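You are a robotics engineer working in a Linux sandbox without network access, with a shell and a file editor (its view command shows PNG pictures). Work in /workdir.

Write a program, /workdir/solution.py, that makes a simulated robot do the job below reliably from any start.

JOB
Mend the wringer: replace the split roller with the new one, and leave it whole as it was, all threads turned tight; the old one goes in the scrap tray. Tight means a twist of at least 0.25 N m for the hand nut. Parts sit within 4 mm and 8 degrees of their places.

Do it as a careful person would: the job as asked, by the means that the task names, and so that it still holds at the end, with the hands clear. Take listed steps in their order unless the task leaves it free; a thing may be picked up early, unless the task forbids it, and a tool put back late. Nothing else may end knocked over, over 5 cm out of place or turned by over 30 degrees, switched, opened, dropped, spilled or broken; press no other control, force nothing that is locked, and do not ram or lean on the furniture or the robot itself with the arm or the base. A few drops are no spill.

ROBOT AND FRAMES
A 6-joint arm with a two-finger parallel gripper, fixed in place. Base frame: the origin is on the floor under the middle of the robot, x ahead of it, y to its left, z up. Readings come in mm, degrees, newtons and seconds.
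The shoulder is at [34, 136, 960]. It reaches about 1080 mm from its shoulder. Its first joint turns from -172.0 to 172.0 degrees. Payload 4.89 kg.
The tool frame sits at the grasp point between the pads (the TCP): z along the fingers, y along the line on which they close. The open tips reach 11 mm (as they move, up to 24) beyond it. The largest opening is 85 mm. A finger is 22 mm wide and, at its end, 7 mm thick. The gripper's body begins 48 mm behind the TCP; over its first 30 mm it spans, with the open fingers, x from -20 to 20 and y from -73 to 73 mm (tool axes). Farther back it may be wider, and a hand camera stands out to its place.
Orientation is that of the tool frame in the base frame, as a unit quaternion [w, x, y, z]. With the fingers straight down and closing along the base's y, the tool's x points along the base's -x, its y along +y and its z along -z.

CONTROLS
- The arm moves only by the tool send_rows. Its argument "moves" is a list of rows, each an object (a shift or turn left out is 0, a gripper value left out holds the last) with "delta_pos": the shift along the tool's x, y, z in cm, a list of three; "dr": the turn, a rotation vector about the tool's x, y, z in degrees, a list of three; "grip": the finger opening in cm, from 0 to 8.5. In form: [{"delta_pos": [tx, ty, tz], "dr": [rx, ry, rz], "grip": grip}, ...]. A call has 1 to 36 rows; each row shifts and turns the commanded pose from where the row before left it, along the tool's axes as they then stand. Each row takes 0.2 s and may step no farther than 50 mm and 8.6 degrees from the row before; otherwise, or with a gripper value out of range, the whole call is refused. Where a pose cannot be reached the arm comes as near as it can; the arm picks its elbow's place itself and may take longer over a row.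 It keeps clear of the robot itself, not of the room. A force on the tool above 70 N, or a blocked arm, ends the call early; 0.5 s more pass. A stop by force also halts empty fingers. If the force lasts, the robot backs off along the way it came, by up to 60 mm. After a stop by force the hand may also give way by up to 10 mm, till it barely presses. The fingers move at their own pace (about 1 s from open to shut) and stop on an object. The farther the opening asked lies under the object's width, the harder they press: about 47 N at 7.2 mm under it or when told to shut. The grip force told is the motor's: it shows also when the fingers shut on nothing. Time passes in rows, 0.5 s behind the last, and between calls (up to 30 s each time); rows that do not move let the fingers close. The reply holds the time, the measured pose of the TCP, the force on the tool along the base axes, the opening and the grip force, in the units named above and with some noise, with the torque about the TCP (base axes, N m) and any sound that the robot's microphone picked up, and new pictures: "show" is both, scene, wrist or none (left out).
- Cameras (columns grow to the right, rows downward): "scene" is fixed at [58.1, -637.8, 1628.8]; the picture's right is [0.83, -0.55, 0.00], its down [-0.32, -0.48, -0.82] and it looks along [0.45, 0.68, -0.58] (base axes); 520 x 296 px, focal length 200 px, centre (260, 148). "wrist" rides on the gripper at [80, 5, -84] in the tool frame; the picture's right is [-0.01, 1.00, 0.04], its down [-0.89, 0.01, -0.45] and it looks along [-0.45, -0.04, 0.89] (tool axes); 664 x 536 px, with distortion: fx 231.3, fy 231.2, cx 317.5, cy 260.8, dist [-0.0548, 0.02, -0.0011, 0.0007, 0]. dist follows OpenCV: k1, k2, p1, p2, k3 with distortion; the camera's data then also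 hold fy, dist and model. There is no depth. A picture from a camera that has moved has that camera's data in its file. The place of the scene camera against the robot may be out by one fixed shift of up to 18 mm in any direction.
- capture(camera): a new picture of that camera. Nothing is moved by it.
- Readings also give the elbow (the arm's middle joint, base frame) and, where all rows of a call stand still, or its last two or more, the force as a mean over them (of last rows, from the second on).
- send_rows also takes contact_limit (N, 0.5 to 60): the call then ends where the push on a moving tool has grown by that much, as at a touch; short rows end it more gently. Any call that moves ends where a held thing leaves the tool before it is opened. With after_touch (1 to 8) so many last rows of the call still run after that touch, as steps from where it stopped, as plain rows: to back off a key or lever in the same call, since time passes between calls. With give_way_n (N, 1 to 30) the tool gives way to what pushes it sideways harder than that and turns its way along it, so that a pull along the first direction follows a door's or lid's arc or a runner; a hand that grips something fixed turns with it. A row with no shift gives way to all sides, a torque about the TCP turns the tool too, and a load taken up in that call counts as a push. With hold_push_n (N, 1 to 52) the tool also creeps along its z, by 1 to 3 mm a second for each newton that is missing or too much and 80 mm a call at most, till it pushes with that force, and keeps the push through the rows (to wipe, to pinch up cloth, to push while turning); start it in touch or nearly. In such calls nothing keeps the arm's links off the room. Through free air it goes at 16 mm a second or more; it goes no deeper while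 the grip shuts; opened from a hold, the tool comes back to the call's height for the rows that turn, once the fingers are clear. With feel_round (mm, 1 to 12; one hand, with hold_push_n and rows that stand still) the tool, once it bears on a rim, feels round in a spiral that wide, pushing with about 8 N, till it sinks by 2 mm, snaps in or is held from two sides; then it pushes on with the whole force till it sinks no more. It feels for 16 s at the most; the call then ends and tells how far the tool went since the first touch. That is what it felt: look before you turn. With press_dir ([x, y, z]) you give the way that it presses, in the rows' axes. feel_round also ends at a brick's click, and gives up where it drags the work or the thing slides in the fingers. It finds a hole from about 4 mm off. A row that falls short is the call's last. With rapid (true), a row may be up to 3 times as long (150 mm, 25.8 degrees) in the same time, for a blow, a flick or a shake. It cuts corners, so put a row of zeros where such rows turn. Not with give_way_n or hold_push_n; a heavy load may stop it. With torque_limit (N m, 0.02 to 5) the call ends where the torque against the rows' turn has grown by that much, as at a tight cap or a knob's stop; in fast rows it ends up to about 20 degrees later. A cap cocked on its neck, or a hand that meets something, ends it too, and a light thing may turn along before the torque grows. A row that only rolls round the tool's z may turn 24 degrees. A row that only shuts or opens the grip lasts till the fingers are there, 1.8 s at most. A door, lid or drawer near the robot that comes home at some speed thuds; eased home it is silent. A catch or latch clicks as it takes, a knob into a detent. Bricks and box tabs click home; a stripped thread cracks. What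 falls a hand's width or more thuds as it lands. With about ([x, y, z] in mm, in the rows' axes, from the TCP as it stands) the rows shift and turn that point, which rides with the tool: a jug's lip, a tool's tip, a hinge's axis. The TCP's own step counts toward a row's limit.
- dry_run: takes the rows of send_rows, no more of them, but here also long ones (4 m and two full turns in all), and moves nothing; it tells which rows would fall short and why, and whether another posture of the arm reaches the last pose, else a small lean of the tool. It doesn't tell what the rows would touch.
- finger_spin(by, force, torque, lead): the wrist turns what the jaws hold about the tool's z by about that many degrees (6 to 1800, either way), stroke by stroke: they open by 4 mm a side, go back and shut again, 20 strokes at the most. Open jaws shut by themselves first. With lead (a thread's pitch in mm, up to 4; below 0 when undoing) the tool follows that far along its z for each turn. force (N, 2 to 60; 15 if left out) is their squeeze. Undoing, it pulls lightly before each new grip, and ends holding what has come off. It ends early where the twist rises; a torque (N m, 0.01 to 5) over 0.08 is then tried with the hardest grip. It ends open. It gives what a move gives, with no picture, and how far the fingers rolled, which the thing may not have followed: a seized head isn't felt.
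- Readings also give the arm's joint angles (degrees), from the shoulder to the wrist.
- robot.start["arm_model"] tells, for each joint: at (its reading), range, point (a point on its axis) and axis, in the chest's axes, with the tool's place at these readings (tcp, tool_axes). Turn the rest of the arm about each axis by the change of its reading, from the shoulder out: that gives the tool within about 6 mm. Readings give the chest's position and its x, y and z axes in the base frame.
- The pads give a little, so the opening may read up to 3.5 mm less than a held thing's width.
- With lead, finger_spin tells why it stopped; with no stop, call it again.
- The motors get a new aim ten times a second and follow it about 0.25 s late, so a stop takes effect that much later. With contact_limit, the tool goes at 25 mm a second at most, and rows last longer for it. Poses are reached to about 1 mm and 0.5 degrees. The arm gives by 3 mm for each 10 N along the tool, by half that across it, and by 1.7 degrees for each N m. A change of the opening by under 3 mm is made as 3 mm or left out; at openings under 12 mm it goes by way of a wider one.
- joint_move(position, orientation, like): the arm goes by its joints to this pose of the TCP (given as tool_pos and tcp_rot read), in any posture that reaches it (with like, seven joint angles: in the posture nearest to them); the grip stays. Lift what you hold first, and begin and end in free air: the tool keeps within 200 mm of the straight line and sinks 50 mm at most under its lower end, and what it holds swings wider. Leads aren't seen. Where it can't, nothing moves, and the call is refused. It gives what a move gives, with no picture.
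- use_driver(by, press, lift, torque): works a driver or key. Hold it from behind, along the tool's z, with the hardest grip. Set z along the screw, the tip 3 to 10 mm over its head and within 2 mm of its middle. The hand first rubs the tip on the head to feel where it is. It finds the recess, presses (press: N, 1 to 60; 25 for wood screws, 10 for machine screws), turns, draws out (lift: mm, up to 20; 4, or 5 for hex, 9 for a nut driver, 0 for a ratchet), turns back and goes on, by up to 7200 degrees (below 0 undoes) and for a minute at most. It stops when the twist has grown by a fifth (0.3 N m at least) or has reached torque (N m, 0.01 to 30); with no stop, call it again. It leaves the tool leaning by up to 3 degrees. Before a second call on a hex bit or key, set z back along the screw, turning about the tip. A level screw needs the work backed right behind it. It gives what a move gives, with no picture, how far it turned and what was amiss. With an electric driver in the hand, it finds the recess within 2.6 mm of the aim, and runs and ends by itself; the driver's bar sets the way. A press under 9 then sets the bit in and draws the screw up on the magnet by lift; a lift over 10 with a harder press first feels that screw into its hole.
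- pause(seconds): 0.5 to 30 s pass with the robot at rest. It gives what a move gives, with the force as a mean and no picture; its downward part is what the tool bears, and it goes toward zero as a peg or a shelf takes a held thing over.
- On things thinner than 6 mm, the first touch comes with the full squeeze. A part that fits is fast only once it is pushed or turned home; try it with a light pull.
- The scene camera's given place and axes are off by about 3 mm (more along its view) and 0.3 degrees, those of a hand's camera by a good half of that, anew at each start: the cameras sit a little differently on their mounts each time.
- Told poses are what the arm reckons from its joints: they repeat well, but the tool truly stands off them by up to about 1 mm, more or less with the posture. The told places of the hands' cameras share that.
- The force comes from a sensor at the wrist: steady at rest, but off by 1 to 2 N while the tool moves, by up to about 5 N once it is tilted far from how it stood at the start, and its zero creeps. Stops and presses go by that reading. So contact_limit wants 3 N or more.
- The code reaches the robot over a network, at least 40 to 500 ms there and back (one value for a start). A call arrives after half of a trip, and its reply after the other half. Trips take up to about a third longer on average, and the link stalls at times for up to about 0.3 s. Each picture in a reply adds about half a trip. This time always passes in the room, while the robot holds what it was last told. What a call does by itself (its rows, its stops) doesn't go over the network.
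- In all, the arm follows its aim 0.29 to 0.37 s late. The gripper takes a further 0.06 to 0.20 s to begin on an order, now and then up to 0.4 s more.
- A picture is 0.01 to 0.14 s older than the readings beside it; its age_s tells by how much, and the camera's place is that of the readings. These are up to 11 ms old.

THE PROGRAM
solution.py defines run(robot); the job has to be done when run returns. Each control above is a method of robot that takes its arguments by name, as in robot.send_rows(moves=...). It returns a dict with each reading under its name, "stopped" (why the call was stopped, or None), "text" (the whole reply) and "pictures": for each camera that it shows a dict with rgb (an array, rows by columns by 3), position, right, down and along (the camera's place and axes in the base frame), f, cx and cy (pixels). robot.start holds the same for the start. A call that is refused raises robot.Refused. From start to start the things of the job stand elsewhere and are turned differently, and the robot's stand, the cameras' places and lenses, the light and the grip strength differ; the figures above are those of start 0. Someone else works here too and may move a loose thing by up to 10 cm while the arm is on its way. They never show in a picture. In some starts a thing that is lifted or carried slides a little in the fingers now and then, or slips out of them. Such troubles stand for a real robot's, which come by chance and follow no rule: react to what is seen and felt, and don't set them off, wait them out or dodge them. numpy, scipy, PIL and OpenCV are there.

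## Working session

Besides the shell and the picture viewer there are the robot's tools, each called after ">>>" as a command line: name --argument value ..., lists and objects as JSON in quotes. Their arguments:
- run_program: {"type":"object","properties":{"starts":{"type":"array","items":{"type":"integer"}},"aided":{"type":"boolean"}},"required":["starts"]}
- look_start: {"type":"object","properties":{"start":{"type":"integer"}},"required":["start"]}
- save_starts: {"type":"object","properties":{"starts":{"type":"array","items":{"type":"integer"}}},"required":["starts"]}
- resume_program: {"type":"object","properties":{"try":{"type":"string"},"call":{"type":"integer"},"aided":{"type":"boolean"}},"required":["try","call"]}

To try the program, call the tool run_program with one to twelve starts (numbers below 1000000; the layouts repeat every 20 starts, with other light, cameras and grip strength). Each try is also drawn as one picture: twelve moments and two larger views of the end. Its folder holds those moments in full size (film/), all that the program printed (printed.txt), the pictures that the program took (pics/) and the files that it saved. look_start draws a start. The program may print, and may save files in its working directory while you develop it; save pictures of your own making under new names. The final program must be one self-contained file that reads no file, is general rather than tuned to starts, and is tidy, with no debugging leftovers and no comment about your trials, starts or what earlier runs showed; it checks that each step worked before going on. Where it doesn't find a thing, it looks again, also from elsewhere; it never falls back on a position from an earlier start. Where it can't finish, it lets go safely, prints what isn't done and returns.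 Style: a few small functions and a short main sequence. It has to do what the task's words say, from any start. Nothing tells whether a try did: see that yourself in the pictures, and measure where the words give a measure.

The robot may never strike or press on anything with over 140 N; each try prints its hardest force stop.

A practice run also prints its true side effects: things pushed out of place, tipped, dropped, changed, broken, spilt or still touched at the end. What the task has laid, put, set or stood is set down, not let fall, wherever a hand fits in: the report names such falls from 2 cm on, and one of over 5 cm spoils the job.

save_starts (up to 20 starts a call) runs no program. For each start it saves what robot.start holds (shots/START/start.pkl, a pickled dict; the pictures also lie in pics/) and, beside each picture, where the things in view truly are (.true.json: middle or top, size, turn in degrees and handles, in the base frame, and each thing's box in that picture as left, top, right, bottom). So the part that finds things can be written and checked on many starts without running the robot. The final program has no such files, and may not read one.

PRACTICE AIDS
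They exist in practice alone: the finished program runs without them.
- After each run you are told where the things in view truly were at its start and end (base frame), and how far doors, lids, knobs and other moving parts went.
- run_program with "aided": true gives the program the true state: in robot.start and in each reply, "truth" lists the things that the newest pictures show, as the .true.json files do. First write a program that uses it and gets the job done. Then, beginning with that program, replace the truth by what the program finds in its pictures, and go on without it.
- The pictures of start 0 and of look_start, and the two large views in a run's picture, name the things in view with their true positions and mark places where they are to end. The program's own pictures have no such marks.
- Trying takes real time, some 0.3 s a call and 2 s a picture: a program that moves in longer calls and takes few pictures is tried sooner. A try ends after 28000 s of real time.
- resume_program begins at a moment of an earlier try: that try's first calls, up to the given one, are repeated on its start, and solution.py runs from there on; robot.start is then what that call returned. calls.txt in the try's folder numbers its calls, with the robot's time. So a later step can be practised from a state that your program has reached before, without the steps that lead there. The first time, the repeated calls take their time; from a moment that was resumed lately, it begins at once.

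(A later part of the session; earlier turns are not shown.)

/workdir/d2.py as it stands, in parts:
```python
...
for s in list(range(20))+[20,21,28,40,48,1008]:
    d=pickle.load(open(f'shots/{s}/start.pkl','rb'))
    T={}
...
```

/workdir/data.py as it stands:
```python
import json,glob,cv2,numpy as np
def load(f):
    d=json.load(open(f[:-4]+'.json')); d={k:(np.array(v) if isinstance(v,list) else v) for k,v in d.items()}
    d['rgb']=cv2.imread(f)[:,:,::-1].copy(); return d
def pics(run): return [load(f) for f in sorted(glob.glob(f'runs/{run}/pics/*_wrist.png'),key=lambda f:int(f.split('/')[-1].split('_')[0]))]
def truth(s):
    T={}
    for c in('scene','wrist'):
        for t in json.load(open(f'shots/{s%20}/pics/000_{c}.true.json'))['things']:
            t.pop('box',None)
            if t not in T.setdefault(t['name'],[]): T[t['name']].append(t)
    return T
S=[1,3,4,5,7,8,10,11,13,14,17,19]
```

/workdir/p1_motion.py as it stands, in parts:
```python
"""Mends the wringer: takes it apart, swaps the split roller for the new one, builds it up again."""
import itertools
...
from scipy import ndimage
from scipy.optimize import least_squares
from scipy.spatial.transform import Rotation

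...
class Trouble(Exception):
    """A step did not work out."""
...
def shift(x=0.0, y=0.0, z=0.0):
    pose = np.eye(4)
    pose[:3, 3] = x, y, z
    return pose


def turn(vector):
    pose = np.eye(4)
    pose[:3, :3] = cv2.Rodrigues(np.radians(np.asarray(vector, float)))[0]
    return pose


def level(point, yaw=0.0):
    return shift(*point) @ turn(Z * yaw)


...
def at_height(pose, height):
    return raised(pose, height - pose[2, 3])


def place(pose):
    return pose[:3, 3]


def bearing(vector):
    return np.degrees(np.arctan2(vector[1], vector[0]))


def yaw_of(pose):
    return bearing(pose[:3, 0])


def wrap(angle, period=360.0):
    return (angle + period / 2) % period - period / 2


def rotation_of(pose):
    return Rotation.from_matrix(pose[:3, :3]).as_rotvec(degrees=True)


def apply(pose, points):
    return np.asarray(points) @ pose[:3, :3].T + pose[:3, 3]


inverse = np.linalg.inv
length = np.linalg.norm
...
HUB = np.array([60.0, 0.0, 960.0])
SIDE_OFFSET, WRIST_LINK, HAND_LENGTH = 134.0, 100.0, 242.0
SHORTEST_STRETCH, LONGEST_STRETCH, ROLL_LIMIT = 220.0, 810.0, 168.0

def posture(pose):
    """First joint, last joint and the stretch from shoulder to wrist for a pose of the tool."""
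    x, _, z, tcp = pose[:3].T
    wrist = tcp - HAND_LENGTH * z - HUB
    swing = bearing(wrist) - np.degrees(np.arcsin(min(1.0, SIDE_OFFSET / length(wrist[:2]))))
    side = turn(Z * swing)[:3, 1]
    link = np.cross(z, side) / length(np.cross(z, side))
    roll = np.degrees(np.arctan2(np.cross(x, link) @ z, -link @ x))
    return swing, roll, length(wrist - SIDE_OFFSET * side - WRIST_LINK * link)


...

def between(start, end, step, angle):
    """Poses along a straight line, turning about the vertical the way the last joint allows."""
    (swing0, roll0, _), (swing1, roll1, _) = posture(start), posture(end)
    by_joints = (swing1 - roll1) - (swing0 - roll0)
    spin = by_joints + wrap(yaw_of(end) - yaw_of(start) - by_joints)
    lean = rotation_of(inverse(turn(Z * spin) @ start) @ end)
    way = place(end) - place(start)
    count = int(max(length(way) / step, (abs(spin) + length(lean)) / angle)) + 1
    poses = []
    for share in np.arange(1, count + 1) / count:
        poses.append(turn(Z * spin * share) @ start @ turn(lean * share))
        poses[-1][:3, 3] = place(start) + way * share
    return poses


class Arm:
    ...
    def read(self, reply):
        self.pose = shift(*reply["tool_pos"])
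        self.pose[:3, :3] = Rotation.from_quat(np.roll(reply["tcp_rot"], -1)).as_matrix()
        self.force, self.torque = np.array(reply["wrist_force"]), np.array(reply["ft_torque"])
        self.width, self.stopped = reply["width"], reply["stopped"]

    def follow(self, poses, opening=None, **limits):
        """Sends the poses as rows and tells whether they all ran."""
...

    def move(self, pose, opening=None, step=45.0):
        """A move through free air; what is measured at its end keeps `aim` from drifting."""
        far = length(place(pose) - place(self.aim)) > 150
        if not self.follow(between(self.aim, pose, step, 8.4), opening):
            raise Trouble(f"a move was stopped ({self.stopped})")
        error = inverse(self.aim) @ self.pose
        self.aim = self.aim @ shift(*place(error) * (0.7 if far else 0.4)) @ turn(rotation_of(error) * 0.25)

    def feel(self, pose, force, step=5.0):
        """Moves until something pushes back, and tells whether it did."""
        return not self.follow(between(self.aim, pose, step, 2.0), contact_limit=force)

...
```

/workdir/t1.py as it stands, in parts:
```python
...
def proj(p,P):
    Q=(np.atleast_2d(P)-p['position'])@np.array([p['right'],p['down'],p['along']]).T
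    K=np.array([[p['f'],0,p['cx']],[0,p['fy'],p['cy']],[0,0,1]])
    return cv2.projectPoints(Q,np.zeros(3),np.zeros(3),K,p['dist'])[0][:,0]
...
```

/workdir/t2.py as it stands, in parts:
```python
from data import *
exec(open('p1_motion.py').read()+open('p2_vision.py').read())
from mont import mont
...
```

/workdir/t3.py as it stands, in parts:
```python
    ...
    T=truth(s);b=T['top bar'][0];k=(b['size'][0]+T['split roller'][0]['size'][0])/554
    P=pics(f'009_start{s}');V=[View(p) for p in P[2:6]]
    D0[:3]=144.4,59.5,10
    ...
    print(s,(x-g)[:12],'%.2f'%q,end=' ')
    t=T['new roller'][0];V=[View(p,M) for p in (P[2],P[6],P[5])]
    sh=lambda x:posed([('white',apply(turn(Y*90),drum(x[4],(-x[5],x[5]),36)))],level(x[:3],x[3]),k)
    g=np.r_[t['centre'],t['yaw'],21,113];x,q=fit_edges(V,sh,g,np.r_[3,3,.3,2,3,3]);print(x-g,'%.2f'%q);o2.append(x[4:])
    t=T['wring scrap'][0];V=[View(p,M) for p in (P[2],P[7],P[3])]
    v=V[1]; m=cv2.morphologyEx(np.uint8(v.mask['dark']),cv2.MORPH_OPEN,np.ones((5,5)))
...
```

```bash
cd /workdir
python3 - <<'E'
s=open('p1_motion.py').read()
s=s.replace("from scipy.optimize import least_squares\n","from scipy.optimize import least_squares, minimize\nfrom scipy.spatial import ConvexHull\n")
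s=s.replace("220.0, 810.0, 168.0","220.0, 810.0, 171.0")
i=s.index("    def move(self"); j=s.index("    def feel(")
s=s[:i]+'''    def move(self, *stations, opening=None):
        """A move through free air; what is measured at its end keeps `aim` from drifting."""
        far = length(place(stations[-1]) - place(self.aim)) > 150
        poses = []
        for start, end in zip((self.aim,) + stations, stations):
            poses += between(start, end, 45.0, 8.4) + [end]
        if not self.follow(poses, opening):
            raise Trouble(f"a move was stopped ({self.stopped})")
        error = inverse(self.aim) @ self.pose
        self.aim = self.aim @ shift(*place(error) * (0.7 if far else 0.4)) @ turn(rotation_of(error) * 0.25)

    def travel(self, pose, height, opening=None):
        """Up to the height, across, and down to the pose."""
        if length((place(pose) - place(self.aim))[:2]) < 12 and length(rotation_of(inverse(pose) @ self.aim)) < 8:
            return self.move(pose, opening=opening)
        over = [within_reach(at_height(p, height)) for p in (self.aim, pose) if p[2, 3] < height]
        self.move(*over, pose, opening=opening)

'''+s[j:]
s=s.replace('''def between(''','''def within_reach(pose):
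    """The pose, drawn toward the robot as far as the arm needs."""
    inward = unit((HUB - place(pose)) * [1, 1, 0])
    nearer = (shift(*inward * distance) @ pose for distance in range(0, 400, 4))
    return next((p for p in nearer if posture(p)[2] < LONGEST_STRETCH), pose)


def between(''')
s=s.replace('''def bearing(''','''def unit(vector):
    return vector / length(vector)


def bearing(''')
s=s.replace("link = np.cross(z, side) / length(np.cross(z, side))","link = unit(np.cross(z, side))")
open('p1_motion.py','w').write(s)
E
cat > p2_vision.py <<'E'


# ---------------------------------------------------------------- shapes: lists of (surface, corners of a convex solid)

def box(x, y, z):
    return np.array(list(itertools.product(x, y, z)), float)


def drum(radius, ends, sides=24):
    angles = np.arange(sides) * 2 * np.pi / sides
    return np.array([[radius * np.cos(a), radius * np.sin(a), z] for z in ends for a in angles])


def posed(solids, pose, scale=1.0):
    return [(surface, apply(pose, corners * scale)) for surface, corners in solids]


def corners_of(solids):
    return np.vstack([corners for _, corners in solids])


def tip_length(opening):
    """How far the finger tips reach beyond the TCP."""
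    return np.sqrt(57 ** 2 - (opening / 2 - 6) ** 2) - 32.6


def hand_shape(opening):
    tip, half = tip_length(opening), opening / 2
    finger = np.r_[box((-11, 11), (half, half + 8), (tip,)), box((-14, 14), (half, half + 27), (tip - 45,))]
    links = np.r_[box((-20, 20), (half + 2, half + 34), (tip - 38,)), box((-20, 20), (5, half / 2 + 52), (-85,))]
    palm = np.r_[box((-20, 20), (-25, 25), (-48,)), box((-22, 22), (-40, 40), (-78,))]
    return [("dark", c) for c in (finger, finger * [1, -1, 1], links, links * [1, -1, 1], palm, drum(40, (-74, -90)))]


WRIST_SHAPE = [("dark", drum(45, (-90, -190), 12)), ("dark", drum(62, (-190, -300), 12)),
               ("dark", box((40, 110), (-30, 30), (-125, -68)))]

# The wringer's proportions; its size is measured. x runs along the rollers, z up from the table.
CHEEK_X, STUD_Y, STUD_TOP, BAR_TOP, TALLEST, PITCH = 124.5, 25.1, 223.0, 206.0, 270.0, 1.25
BASE = [("red", box((-144.6, 144.6), (-59.5, 59.5), (0, 9.5)))]
CHEEKS = [("red", box((116.3 * s, 132.7 * s), (-35, 35), (9.5, 189))) for s in (1, -1)]
STUDS = [("steel", drum(4, (189, top), 8) + [CHEEK_X * s, y * s, 0])
         for s in (1, -1) for y, top in ((STUD_Y, STUD_TOP), (-STUD_Y, 200))]
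FRAME = BASE + CHEEKS + STUDS + [("white", box((-116, 116), (-21, 21), (9.5, 92)))]
ROLLER = apply(turn(Y * 90), drum(20.95, (-114.3, 114.3), 36))
BAR = [("red", box((111.3 * s, 137.3 * s), (-36.4, 36.4), (0.5, 17))) for s in (1, -1)]
BAR += [("wood", box((-111.3, 111.3), (-15.7, 15.7), (1, 16.1)))]
NUT = [("white", drum(16.5, (6, 18))), ("wood", drum(7.3, (18, 18.4)))]
BLOCK = [("wood", box((-11, 11), (-9, 9), (0, 36)))]
BLOCK += [("wood", box((-18, 18), (10 * s, 13.5 * s), (16, 36))) for s in (1, -1)]
SPRING = [("steel", drum(9, (0, 32), 12))]
TRAY = [("dark", box((-157, 157), (-54, 54), (4, 26)))]


# ---------------------------------------------------------------- pictures

def table_colour(rgb):
    """The colour of the bluish table top; all other colours are judged against it."""
    pixels = cv2.blur(rgb, (5, 5))[::3, ::3].reshape(-1, 3).astype(float) + 1
    pixels = pixels[(pixels[:, 2] > 70) & (pixels[:, 2] > 0.9 * pixels[:, 1])]
    if len(pixels) < 200:
        return np.array([130.0, 150.0, 170.0])
    blueness = pixels[:, 2] / pixels[:, 0]
    return np.median(pixels[blueness > 0.9 * np.percentile(blueness, 85)], axis=0)


def surfaces(image):
    red, green, blue = cv2.split(cv2.GaussianBlur(image, (0, 0), 0.8) + 0.02)
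    warmth, hue = 1 - blue / red, (green - blue) / np.maximum(red - blue, 1e-3)
    dark = (red < np.where(warmth > 0.14, 0.6, 0.2)) & (red - blue < 0.2)
    vivid = (warmth > 0.5) & ~dark
    table = (abs(warmth + 0.06) < 0.2) & (abs(2 * green / (red + blue) - 1) < 0.08) & ~dark
    return {"dark": dark, "table": table, "red": vivid & (hue < 0.3), "wood": vivid & (hue >= 0.3) & (hue < 0.8),
            "white": (warmth > 0.14) & (warmth <= 0.5) & (red > 0.75), "steel": ~table & ~vivid}


class View:
    """A picture, its camera's pose, a mask for each kind of surface and one for what is hidden."""

    def __init__(self, picture, mount=np.eye(4)):
        self.eye = shift(*picture["position"])
        self.eye[:3, :3] = np.transpose([picture["right"], picture["down"], picture["along"]])
        self.eye = self.eye @ mount
        self.focal = np.array([picture["f"], picture.get("fy", picture["f"])])
        self.centre = np.array([picture["cx"], picture["cy"]]) - 0.5
        self.distortion = np.array(picture.get("dist", np.zeros(5)), float)
        self.image = (picture["rgb"] / table_colour(picture["rgb"])).astype(np.float32)
        self.mask = surfaces(self.image)
        self.hidden = np.zeros(self.image.shape[:2], bool)

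    def hide(self, solids):
        self.hidden = self.hidden | ndimage.binary_dilation(self.paint(solids), iterations=2)
        self.mask = {surface: mask & ~self.hidden for surface, mask in self.mask.items()}

    def project(self, points, mount=np.eye(4)):
        local = apply(inverse(self.eye @ mount), points)
        depth = np.maximum(local[..., 2], 0.35 * length(local, axis=-1))
        x, y = local[..., 0] / depth, local[..., 1] / depth
        k1, k2, p1, p2, k3 = self.distortion
        r = x * x + y * y
        gain = 1 + r * (k1 + r * (k2 + r * k3)) + 2 * (p1 * y + p2 * x)
        return np.stack([x * gain + p2 * r, y * gain + p1 * r], -1) * self.focal + self.centre

    def on_plane(self, pixels, height):
        """Where the rays through the pixels meet a level plane."""
        flat = cv2.undistortPoints(((pixels - self.centre) / self.focal)[:, None], np.eye(3), self.distortion)
        rays = cv2.convertPointsToHomogeneous(flat)[:, 0] @ self.eye[:3, :3].T
        return place(self.eye) + rays * ((height - self.eye[2, 3]) / np.minimum(rays[:, 2:], -0.05))

    def outline(self, corners):
        """Points round a convex solid's outline, each as two corners and its share of the way between them."""
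        local = apply(inverse(self.eye), corners)
        ring = cv2.convexHull(np.float32(local[:, :2] / np.maximum(local[:, 2:], 5)), returnPoints=False).ravel()
        ring = np.r_[ring, ring[0]]
        run = np.r_[0, np.cumsum(length(np.diff(self.project(corners[ring]), axis=0), axis=1))]
        share, side = np.modf(np.interp(np.arange(0, run[-1] + 1e-6, 2.5), run, np.arange(len(ring))))
        side = np.minimum(side.astype(int), len(ring) - 2)
        return ring[side], ring[side + 1], share

    def paint(self, solids):
        canvas = np.zeros(self.image.shape[:2], np.uint8)
        for _, corners in solids:
            pixels = self.project(blend(corners, *self.outline(corners)))
            cv2.fillPoly(canvas, [np.int32(pixels * 16)], 1, shift=4)
        return canvas.view(bool)


def sample(image, pixels):
    return cv2.remap(image.astype(np.float32), pixels.astype(np.float32), None, cv2.INTER_LINEAR)


def blend(corners, a, b, share):
    return corners[a.astype(int)] * (1 - share[:, None]) + corners[b.astype(int)] * share[:, None]


# ---------------------------------------------------------------- fitting shapes to pictures

def edge_points(view, solids, reach):
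    """Looks across each solid's outline for its edge. Later solids hide earlier ones."""
    offsets = np.arange(-reach - 3, reach + 3.1, 0.5)
    first, in_sight, found = 0, 0, []
    for index, (surface, corners) in enumerate(solids):
        a, b, share = view.outline(corners)
        spots = view.project(blend(corners, a, b, share))
        along = view.project(blend(corners, a, b, share + 0.01)) - spots
        normals = along[:, ::-1] * [1, -1] / (length(along, axis=1)[:, None] + 1e-12)
        lines = spots[:, None] + offsets[:, None] * normals[:, None]
        covers = [s for i, s in enumerate(solids) if i > index or (i < index and s[0] == surface)]
        seen = sample(~(view.hidden | view.paint(covers)), (spots + 2 * normals)[:, None])[:, 0] > 0.9
        own, other = sample(view.mask[surface], lines), sample(~(view.mask[surface] | view.hidden), lines)
        colour = sample(view.image, lines)
        slope = length(colour[:, 2:] - colour[:, :-2], axis=2)
        score = slope[:, 4:-4] * own[:, :-10] * other[:, 10:]
        rows, best = np.arange(len(spots))[:, None], score.argmax(1)[:, None] + 4 + np.arange(-2, 3)
        weight = slope[rows, best] ** 3 + 1e-12
        edges = spots + normals * ((weight * offsets[best + 1]).sum(1) / weight.sum(1))[:, None]
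        found.append(np.c_[first + a, first + b, share, normals, edges][seen & (score.max(1) > 0.04)])
        first, in_sight = first + len(corners), in_sight + seen.sum()
    return np.vstack(found), in_sight


def nudge(values):
    return shift(*values[:3]) @ turn(values[3:6])


def fit_edges(views, shape, spread, reaches=(8, 4, 2), mount=lambda values: np.eye(4)):
    """Fits shape(values) to the edges seen, each value expected within its spread of zero.

    Returns the values and the share of the outline in sight that lies on an edge."""
    spread = np.array(spread, float)
    values = np.zeros(len(spread))

    def misfit(values, edges):
        corners, gaps = corners_of(shape(values)), []
        for view, found in zip(views, edges):
            spots = view.project(blend(corners, *found[:, :3].T), mount(values))
            gaps.append(((spots - found[:, 5:]) * found[:, 3:5]).sum(1))
        return np.concatenate(gaps)

    def cost(change, values, edges, slack):
        gaps = misfit(values + change * spread, edges) / slack
        return np.r_[np.sign(gaps) * np.sqrt(np.log1p(gaps ** 2)) / 2, values / spread + change]

    for reach in reaches:
        edges, in_sight = zip(*(edge_points(view, shape(values), reach) for view in views))
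        values = values + least_squares(cost, 0 * values, args=(values, edges, reach / 3), max_nfev=25).x * spread
    return values, (abs(misfit(values, edges)) < 1.5).sum() / max(sum(in_sight), 12)


def fit_pose(view, solids, pose, spread, reaches=(8, 4, 2)):
    values, quality = fit_edges([view], lambda v: posed(solids, pose @ nudge(v)), spread, reaches)
    return pose @ nudge(values), quality


def level_grid(frame, reach, cell):
    steps = np.arange(-reach, reach + 1, cell)
    return apply(frame, np.dstack(np.meshgrid(steps, steps) + (np.zeros((len(steps),) * 2),)))


def footprint(solids, yaw, cell, margin=0.0):
    """The solids as seen from above, grown by a margin, on a grid with their origin in the middle."""
    half = int((length(corners_of(solids)[:, :2], axis=1).max() + 70) / cell)
    canvas = np.zeros((2 * half + 1,) * 2, np.uint8)
    for _, corners in posed(solids, turn(Z * yaw)):
        cv2.fillConvexPoly(canvas, cv2.convexHull(np.int32((corners[:, :2] / cell + half) * 16)), 1, shift=4)
    return ndimage.distance_transform_edt(canvas == 0) * cell <= margin


def likely_poses(view, mask, solids, height, count=4):
    """Level poses, at a height, where the mask fills the solids' footprint but not what lies round it."""
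    top = height + 0.7 * corners_of(solids)[:, 2].max() + 0.3 * corners_of(solids)[:, 2].min()
    grid = level_grid(shift(*place(view.eye)[:2], top), 600, 3)
    plan = sample(mask, view.project(grid))
    yaws, scores = np.arange(0, 180, 4 if np.ptp(corners_of(solids)[:, 0]) > 100 else 20), []
    for yaw in yaws:
        inside = footprint(solids, yaw, 3)
        rim = footprint(solids, yaw, 3, 16) & ~footprint(solids, yaw, 3, 5)
        scores.append(cv2.filter2D(plan, -1, inside / inside.sum() - 1.3 * rim / rim.sum()))
    best, poses = np.max(scores, axis=0), []
    while len(poses) < count and best.max() > 0.3:
        cell = np.unravel_index(best.argmax(), best.shape)
        poses.append(level([*grid[cell][:2], height], yaws[np.argmax([score[cell] for score in scores])]))
        best[length(grid - grid[cell], axis=2) < max(25, np.ptp(corners_of(solids)[:, 0]) / 2)] = 0
    return poses


# ---------------------------------------------------------------- finding the wringer

def wringer_pixels(view):
    """The pixels of the patch of red and wood that has most red and borders on the table, or None."""
    labels, count = ndimage.label(ndimage.binary_opening(view.mask["red"] | view.mask["wood"], iterations=2))
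    by_table = ndimage.binary_dilation(ndimage.binary_opening(view.mask["table"], iterations=2), iterations=12)
    votes = np.bincount(labels[view.mask["red"] & by_table], minlength=count + 2)[1:]
    return np.argwhere(labels == votes.argmax() + 1)[:, ::-1] if votes.max() > 400 else None


def rough_wringer(views):
    """Pose and size of the wringer from how its shape covers the red and the wood in two views."""
    patches = [wringer_pixels(view) for view in views]
    if any(patch is None for patch in patches):
        raise Trouble("the wringer is not in sight")
    layers = [[view.on_plane(patch[::5], z) for view, patch in zip(views, patches)] for z in range(600, 1100, 10)]
    points = np.vstack(min(layers, key=lambda pair: length(pair[0].mean(0) - pair[1].mean(0))))
    middle = points.mean(0)
    yaw = bearing(np.linalg.svd(points - middle, full_matrices=False)[2][0])
    across = bearing(middle - HUB) - 90
    start = level(middle, across + wrap(yaw - across, 180))
    solids = BASE + CHEEKS + posed([("wood", ROLLER[::3])], shift(z=114)) + posed(BAR, shift(z=189))
    gains = [{s: 1.0 * view.mask[s] - view.mask["table"] - 0.3 * view.mask["white"] for s in ("red", "wood")}
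             for view in views]

    def frame(values):
        size = 1 + values[4] / 250
        return start @ level(values[:3], values[3] / 3) @ shift(z=-115 * size), size

    def loss(values):
        total = 0.0
        for view, gain in zip(views, gains):
            canvas = np.zeros(view.hidden.shape, np.uint8)
            for surface, corners in posed(solids, *frame(values)):
                hull = cv2.convexHull(np.int32(view.project(corners) * 16))
                cv2.fillConvexPoly(canvas, hull, 1 if surface == "red" else 2, shift=4)
            total -= gain["red"][canvas == 1].sum() + gain["wood"][canvas == 2].sum()
        return total

    values = np.zeros(5)
    for step in (25, -15, 8):
        options = {"initial_simplex": values + np.r_[np.zeros((1, 5)), step * np.eye(5)], "xatol": 0.5, "fatol": 20}
        values = minimize(loss, values, method="Nelder-Mead", options=options).x
    return frame(values)


def exact_wringer(views, frame, size):
    """Pose and size of the wringer, and the error of the hand camera's mount, from edges in several views."""
    def pose_and_size(values):
        return frame @ level(values[6:9] - Z * 190 * values[10], values[9]), size + values[10]

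    def shape(values):
        nuts = [posed(NUT[:1], shift(CHEEK_X * s, STUD_Y * s, 207.5 + rise)) for s, rise in zip((1, -1), values[11:])]
        return posed(BASE + posed(BAR, shift(z=189)) + nuts[0] + nuts[1], *pose_and_size(values))

    spread = [2, 2, 2.5, 0.2, 0.2, 0.2, 10, 10, 10, 4, 0.05, 0.7, 0.7]
    values, quality = fit_edges(views, shape, spread, (14, 8, 4, 2), nudge)
    return *pose_and_size(values), nudge(values), quality
E
cat > t4.py <<'E'
from data import *
import time
exec(open('p1_motion.py').read()+open('p2_vision.py').read())
np.set_printoptions(precision=2,suppress=True,linewidth=220)
import pickle
for s in S:
    T=truth(s);b=T['top bar'][0];k=(b['size'][0]+T['split roller'][0]['size'][0])/554
    P=pics(f'009_start{s}');V=[View(p) for p in P]
    d=pickle.load(open(f'shots/{s}/start.pkl','rb'));cam=inverse(shift(*d['tool_pos'])@turn(Y*180))@V[0].eye
    for v in V: v.hide(posed(hand_shape(85),v.eye@inverse(cam)))
    t0=time.time()
    px=wringer_pixels(V[1]); print(s,len(px),(V[1].on_plane(px,850).mean(0)-b['centre'])[:2].round(),end=' ')
    F,z=rough_wringer([V[1],V[2]]); rep=lambda F,z:np.r_[apply(F,[0,0,198*z])-b['centre'],wrap(yaw_of(F)-b['yaw']),(z-k)*275]
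    print(rep(F,z).round(1),end=' ')
    F,z,M,q=exact_wringer(V[1:6],F,z); print(rep(F,z),'q%.2f t%.1f'%(q,time.time()-t0),end=' ')
    v=V[2]; v.eye=v.eye@M
    blk=v.paint(posed(FRAME+posed(BAR,shift(z=189)),F,z))
    for sol,h,tt in (([('white',ROLLER*z)],21*z,T['new roller'][0]['centre']),(posed(TRAY,np.eye(4),z),0,T['wring scrap'][0]['top'])):
        for p in likely_poses(v,v.mask[sol[0][0]]&~blk,sol,F[2,3]+h):
            p2,q=fit_pose(v,sol,p,[15,10,4 if h else .1,.01,.01,5],(12,6,3,2)); print('[%.0f %.1f q%.2f]'%(length((place(p)-tt)[:2]),length((place(p2)-tt)[:2]),q),end='')
        print(end=' / ')
    print()
E
OMP_NUM_THREADS=1 python3 t4.py
```

```text
1 5012 [-50.  33.] [-1.9 -2.5 -2.8  0.5 -1.4] [ 0.74  0.26  0.18  0.37 -0.2 ] q0.66 t0.9 [296 299.3 q0.77][27 20.6 q0.60][258 257.5 q0.44][359 372.5 q0.77] / [4 4.3 q0.82][142 133.2 q0.47] / 
3 5993 [-24.  25.] [-3.  -2.1  1.2 -0.2  0.8] [-0.29  0.76  0.75 -0.08 -0.37] q0.69 t0.9 [1 1.9 q0.96][186 182.3 q0.46][454 453.7 q0.48][195 188.2 q0.39] / [2 1.4 q0.99] / 
4 8714 [18. -9.] [-3.5 -0.9  3.   0.  -1.1] [ 0.25  0.25  3.21  0.32 -0.4 ] q0.62 t0.8 [3 0.5 q0.99][251 247.7 q0.42][344 355.2 q0.64][344 349.5 q0.44] / [4 3.8 q0.78] / 
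5 4401 [-21.  -8.] [ 2.1 -5.4 -7.3  0.8  7.7] [-0.11 -0.29  2.03  0.22 -0.54] q0.67 t0.8 [5 0.2 q1.00][289 286.8 q0.60][189 196.6 q0.70][537 525.5 q0.10] / [4 3.7 q0.75][359 357.9 q0.19][150 142.5 q0.33] / 
7 10298 [  0. -40.] [-3.8 -1.1  2.6 -0.5 -1.9] [ 0.09 -0.12  2.84 -0.26 -0.11] q0.61 t0.9 [15 1.4 q0.86][295 299.4 q0.51][367 376.3 q0.18][138 137.4 q0.43] / [3 1.7 q0.62] / 
8 8710 [ 16. -16.] [-0.9  1.4  1.5 -0.2 -1.3] [ 0.54  0.09 -1.42 -0.33  0.35] q0.71 t0.8 [3 1.6 q0.86][284 285.7 q0.54][247 250.0 q0.68][399 419.3 q0.50] / [5 2.6 q0.67] / 
10 7604 [-22. -18.] [-2.9 -0.8  3.  -0.7 -1.7] [ 0.02 -0.18  1.21 -0.63 -0.17] q0.61 t0.9 [220 221.9 q0.56][6 1.4 q0.90][907 896.9 q0.47][462 468.5 q0.46] / [8 3.7 q0.56] / 
11 8436 [-24.   6.] [ 0.8 -0.5 -5.1 -0.6  3.8] [-0.28  0.95 -1.13 -0.37 -0.23] q0.69 t0.8 [519 531.5 q0.58][3 0.8 q0.83][416 410.8 q0.81][215 225.8 q0.59] / [4 2.3 q0.67] / 
13 9140 [ 55. -20.] [-4.1 -1.2  3.  -0.2 -0.8] [-0.72 -0.52  2.83 -0.46 -0.  ] q0.68 t0.8 [5 5.5 q0.93][701 709.5 q0.47][334 340.0 q0.46][259 264.6 q0.59] / [5 4.6 q0.65] / 
14 3528 [-32.  30.] [  4.3  -8.6 -14.9   0.3  11. ] [-0.48 -0.51  2.21  0.47 -0.83] q0.70 t0.8 [3 1.4 q0.96][370 374.9 q0.54][323 325.0 q0.37][97 82.6 q0.49] / [2 1.6 q0.90][135 123.8 q0.40] / 
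17 6504 [-14.  15.] [-4.2  1.1  3.4 -0.2 -4. ] [-0.52 -0.03  2.72 -0.38  0.11] q0.68 t0.9 [1 0.9 q0.98][286 294.6 q0.45][673 691.9 q0.57][211 206.0 q0.41] / [2 1.5 q0.83] / 
19 3510 [-58.  63.] [-3.3 -1.8  1.3  0.2 -2.9] [ 0.15  0.51 -0.61  0.15  0.45] q0.68 t1.1 [361 365.0 q0.73][4 2.0 q0.92][811 817.2 q0.77][644 640.3 q0.81] / [5 1.9 q0.82] / 
```

```bash
cd /workdir && ls && cat p1_motion.py
```

```text
base.py
d2.py
data.py
dump.py
e1.py
mont.py
p1_motion.py
p2_vision.py
pics
runs
shots
solution.py
start0
t1.py
t2.py
t3.py
t4.py
v
"""Mends the wringer: takes it apart, swaps the split roller for the new one, builds it up again."""
import itertools

import cv2
import numpy as np
from scipy import ndimage
from scipy.optimize import least_squares, minimize
from scipy.spatial import ConvexHull
from scipy.spatial.transform import Rotation

X, Y, Z = np.eye(3)


class Trouble(Exception):
    """A step did not work out."""


# ---------------------------------------------------------------- poses (4 x 4, mm and degrees)

def shift(x=0.0, y=0.0, z=0.0):
    pose = np.eye(4)
    pose[:3, 3] = x, y, z
    return pose


def turn(vector):
    pose = np.eye(4)
    pose[:3, :3] = cv2.Rodrigues(np.radians(np.asarray(vector, float)))[0]
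    return pose


def level(point, yaw=0.0):
    return shift(*point) @ turn(Z * yaw)


def raised(pose, height):
    return shift(z=height) @ pose


def at_height(pose, height):
    return raised(pose, height - pose[2, 3])


def place(pose):
    return pose[:3, 3]


def unit(vector):
    return vector / length(vector)


def bearing(vector):
    return np.degrees(np.arctan2(vector[1], vector[0]))


def yaw_of(pose):
    return bearing(pose[:3, 0])


def wrap(angle, period=360.0):
    return (angle + period / 2) % period - period / 2


def rotation_of(pose):
    return Rotation.from_matrix(pose[:3, :3]).as_rotvec(degrees=True)


def apply(pose, points):
    return np.asarray(points) @ pose[:3, :3].T + pose[:3, 3]


inverse = np.linalg.inv
length = np.linalg.norm
DOWN = turn(X * 180)


# ---------------------------------------------------------------- the arm

HUB = np.array([60.0, 0.0, 960.0])
SIDE_OFFSET, WRIST_LINK, HAND_LENGTH = 134.0, 100.0, 242.0
SHORTEST_STRETCH, LONGEST_STRETCH, ROLL_LIMIT = 220.0, 810.0, 171.0


def posture(pose):
    """First joint, last joint and the stretch from shoulder to wrist for a pose of the tool."""
    x, _, z, tcp = pose[:3].T
    wrist = tcp - HAND_LENGTH * z - HUB
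    swing = bearing(wrist) - np.degrees(np.arcsin(min(1.0, SIDE_OFFSET / length(wrist[:2]))))
    side = turn(Z * swing)[:3, 1]
    link = unit(np.cross(z, side))
    roll = np.degrees(np.arctan2(np.cross(x, link) @ z, -link @ x))
    return swing, roll, length(wrist - SIDE_OFFSET * side - WRIST_LINK * link)


def reachable(*poses):
    return all(abs(roll) < ROLL_LIMIT and SHORTEST_STRETCH < stretch < LONGEST_STRETCH
               for _, roll, stretch in map(posture, poses))


def within_reach(pose):
    """The pose, drawn toward the robot as far as the arm needs."""
    inward = unit((HUB - place(pose)) * [1, 1, 0])
    nearer = (shift(*inward * distance) @ pose for distance in range(0, 400, 4))
    return next((p for p in nearer if posture(p)[2] < LONGEST_STRETCH), pose)


def between(start, end, step, angle):
    """Poses along a straight line, turning about the vertical the way the last joint allows."""
    (swing0, roll0, _), (swing1, roll1, _) = posture(start), posture(end)
    by_joints = (swing1 - roll1) - (swing0 - roll0)
    spin = by_joints + wrap(yaw_of(end) - yaw_of(start) - by_joints)
    lean = rotation_of(inverse(turn(Z * spin) @ start) @ end)
    way = place(end) - place(start)
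    count = int(max(length(way) / step, (abs(spin) + length(lean)) / angle)) + 1
    poses = []
    for share in np.arange(1, count + 1) / count:
        poses.append(turn(Z * spin * share) @ start @ turn(lean * share))
        poses[-1][:3, 3] = place(start) + way * share
    return poses


class Arm:
    """Moves the tool in the base frame; `aim` follows the commanded pose, `pose` the measured one."""

    def __init__(self, robot):
        self.robot = robot
        self.read(robot.start)
        self.aim = self.pose

    def read(self, reply):
        self.pose = shift(*reply["tool_pos"])
        self.pose[:3, :3] = Rotation.from_quat(np.roll(reply["tcp_rot"], -1)).as_matrix()
        self.force, self.torque = np.array(reply["wrist_force"]), np.array(reply["ft_torque"])
        self.width, self.stopped = reply["width"], reply["stopped"]

    def follow(self, poses, opening=None, **limits):
        """Sends the poses as rows and tells whether they all ran."""
        for first in range(0, len(poses), 36):
            chunk = poses[first:first + 36]
            steps = [inverse(a) @ b for a, b in zip([self.aim] + chunk, chunk)]
            rows = [{"delta_pos": (place(s) / 10).tolist(), "dr": rotation_of(s).tolist()} for s in steps]
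            if opening is not None:
                rows[0]["grip"] = min(opening, 85) / 10
            self.read(self.robot.send_rows(moves=rows, **limits))
            if self.stopped:
                self.aim = self.pose.copy()
                if all(length(row["dr"]) < 0.2 for row in rows):
                    self.aim[:3, :3] = chunk[-1][:3, :3]
                return False
            self.aim = chunk[-1]
        return True

    def move(self, *stations, opening=None):
        """A move through free air; what is measured at its end keeps `aim` from drifting."""
        far = length(place(stations[-1]) - place(self.aim)) > 150
        poses = []
        for start, end in zip((self.aim,) + stations, stations):
            poses += between(start, end, 45.0, 8.4) + [end]
        if not self.follow(poses, opening):
            raise Trouble(f"a move was stopped ({self.stopped})")
        error = inverse(self.aim) @ self.pose
        self.aim = self.aim @ shift(*place(error) * (0.7 if far else 0.4)) @ turn(rotation_of(error) * 0.25)

    def travel(self, pose, height, opening=None):
        """Up to the height, across, and down to the pose."""
        if length((place(pose) - place(self.aim))[:2]) < 12 and length(rotation_of(inverse(pose) @ self.aim)) < 8:
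            return self.move(pose, opening=opening)
        over = [within_reach(at_height(p, height)) for p in (self.aim, pose) if p[2, 3] < height]
        self.move(*over, pose, opening=opening)

    def feel(self, pose, force, step=5.0):
        """Moves until something pushes back, and tells whether it did."""
        return not self.follow(between(self.aim, pose, step, 2.0), contact_limit=force)

    def grip(self, opening):
        self.read(self.robot.send_rows(moves=[{"grip": min(opening, 85) / 10}]))
        return self.width
```

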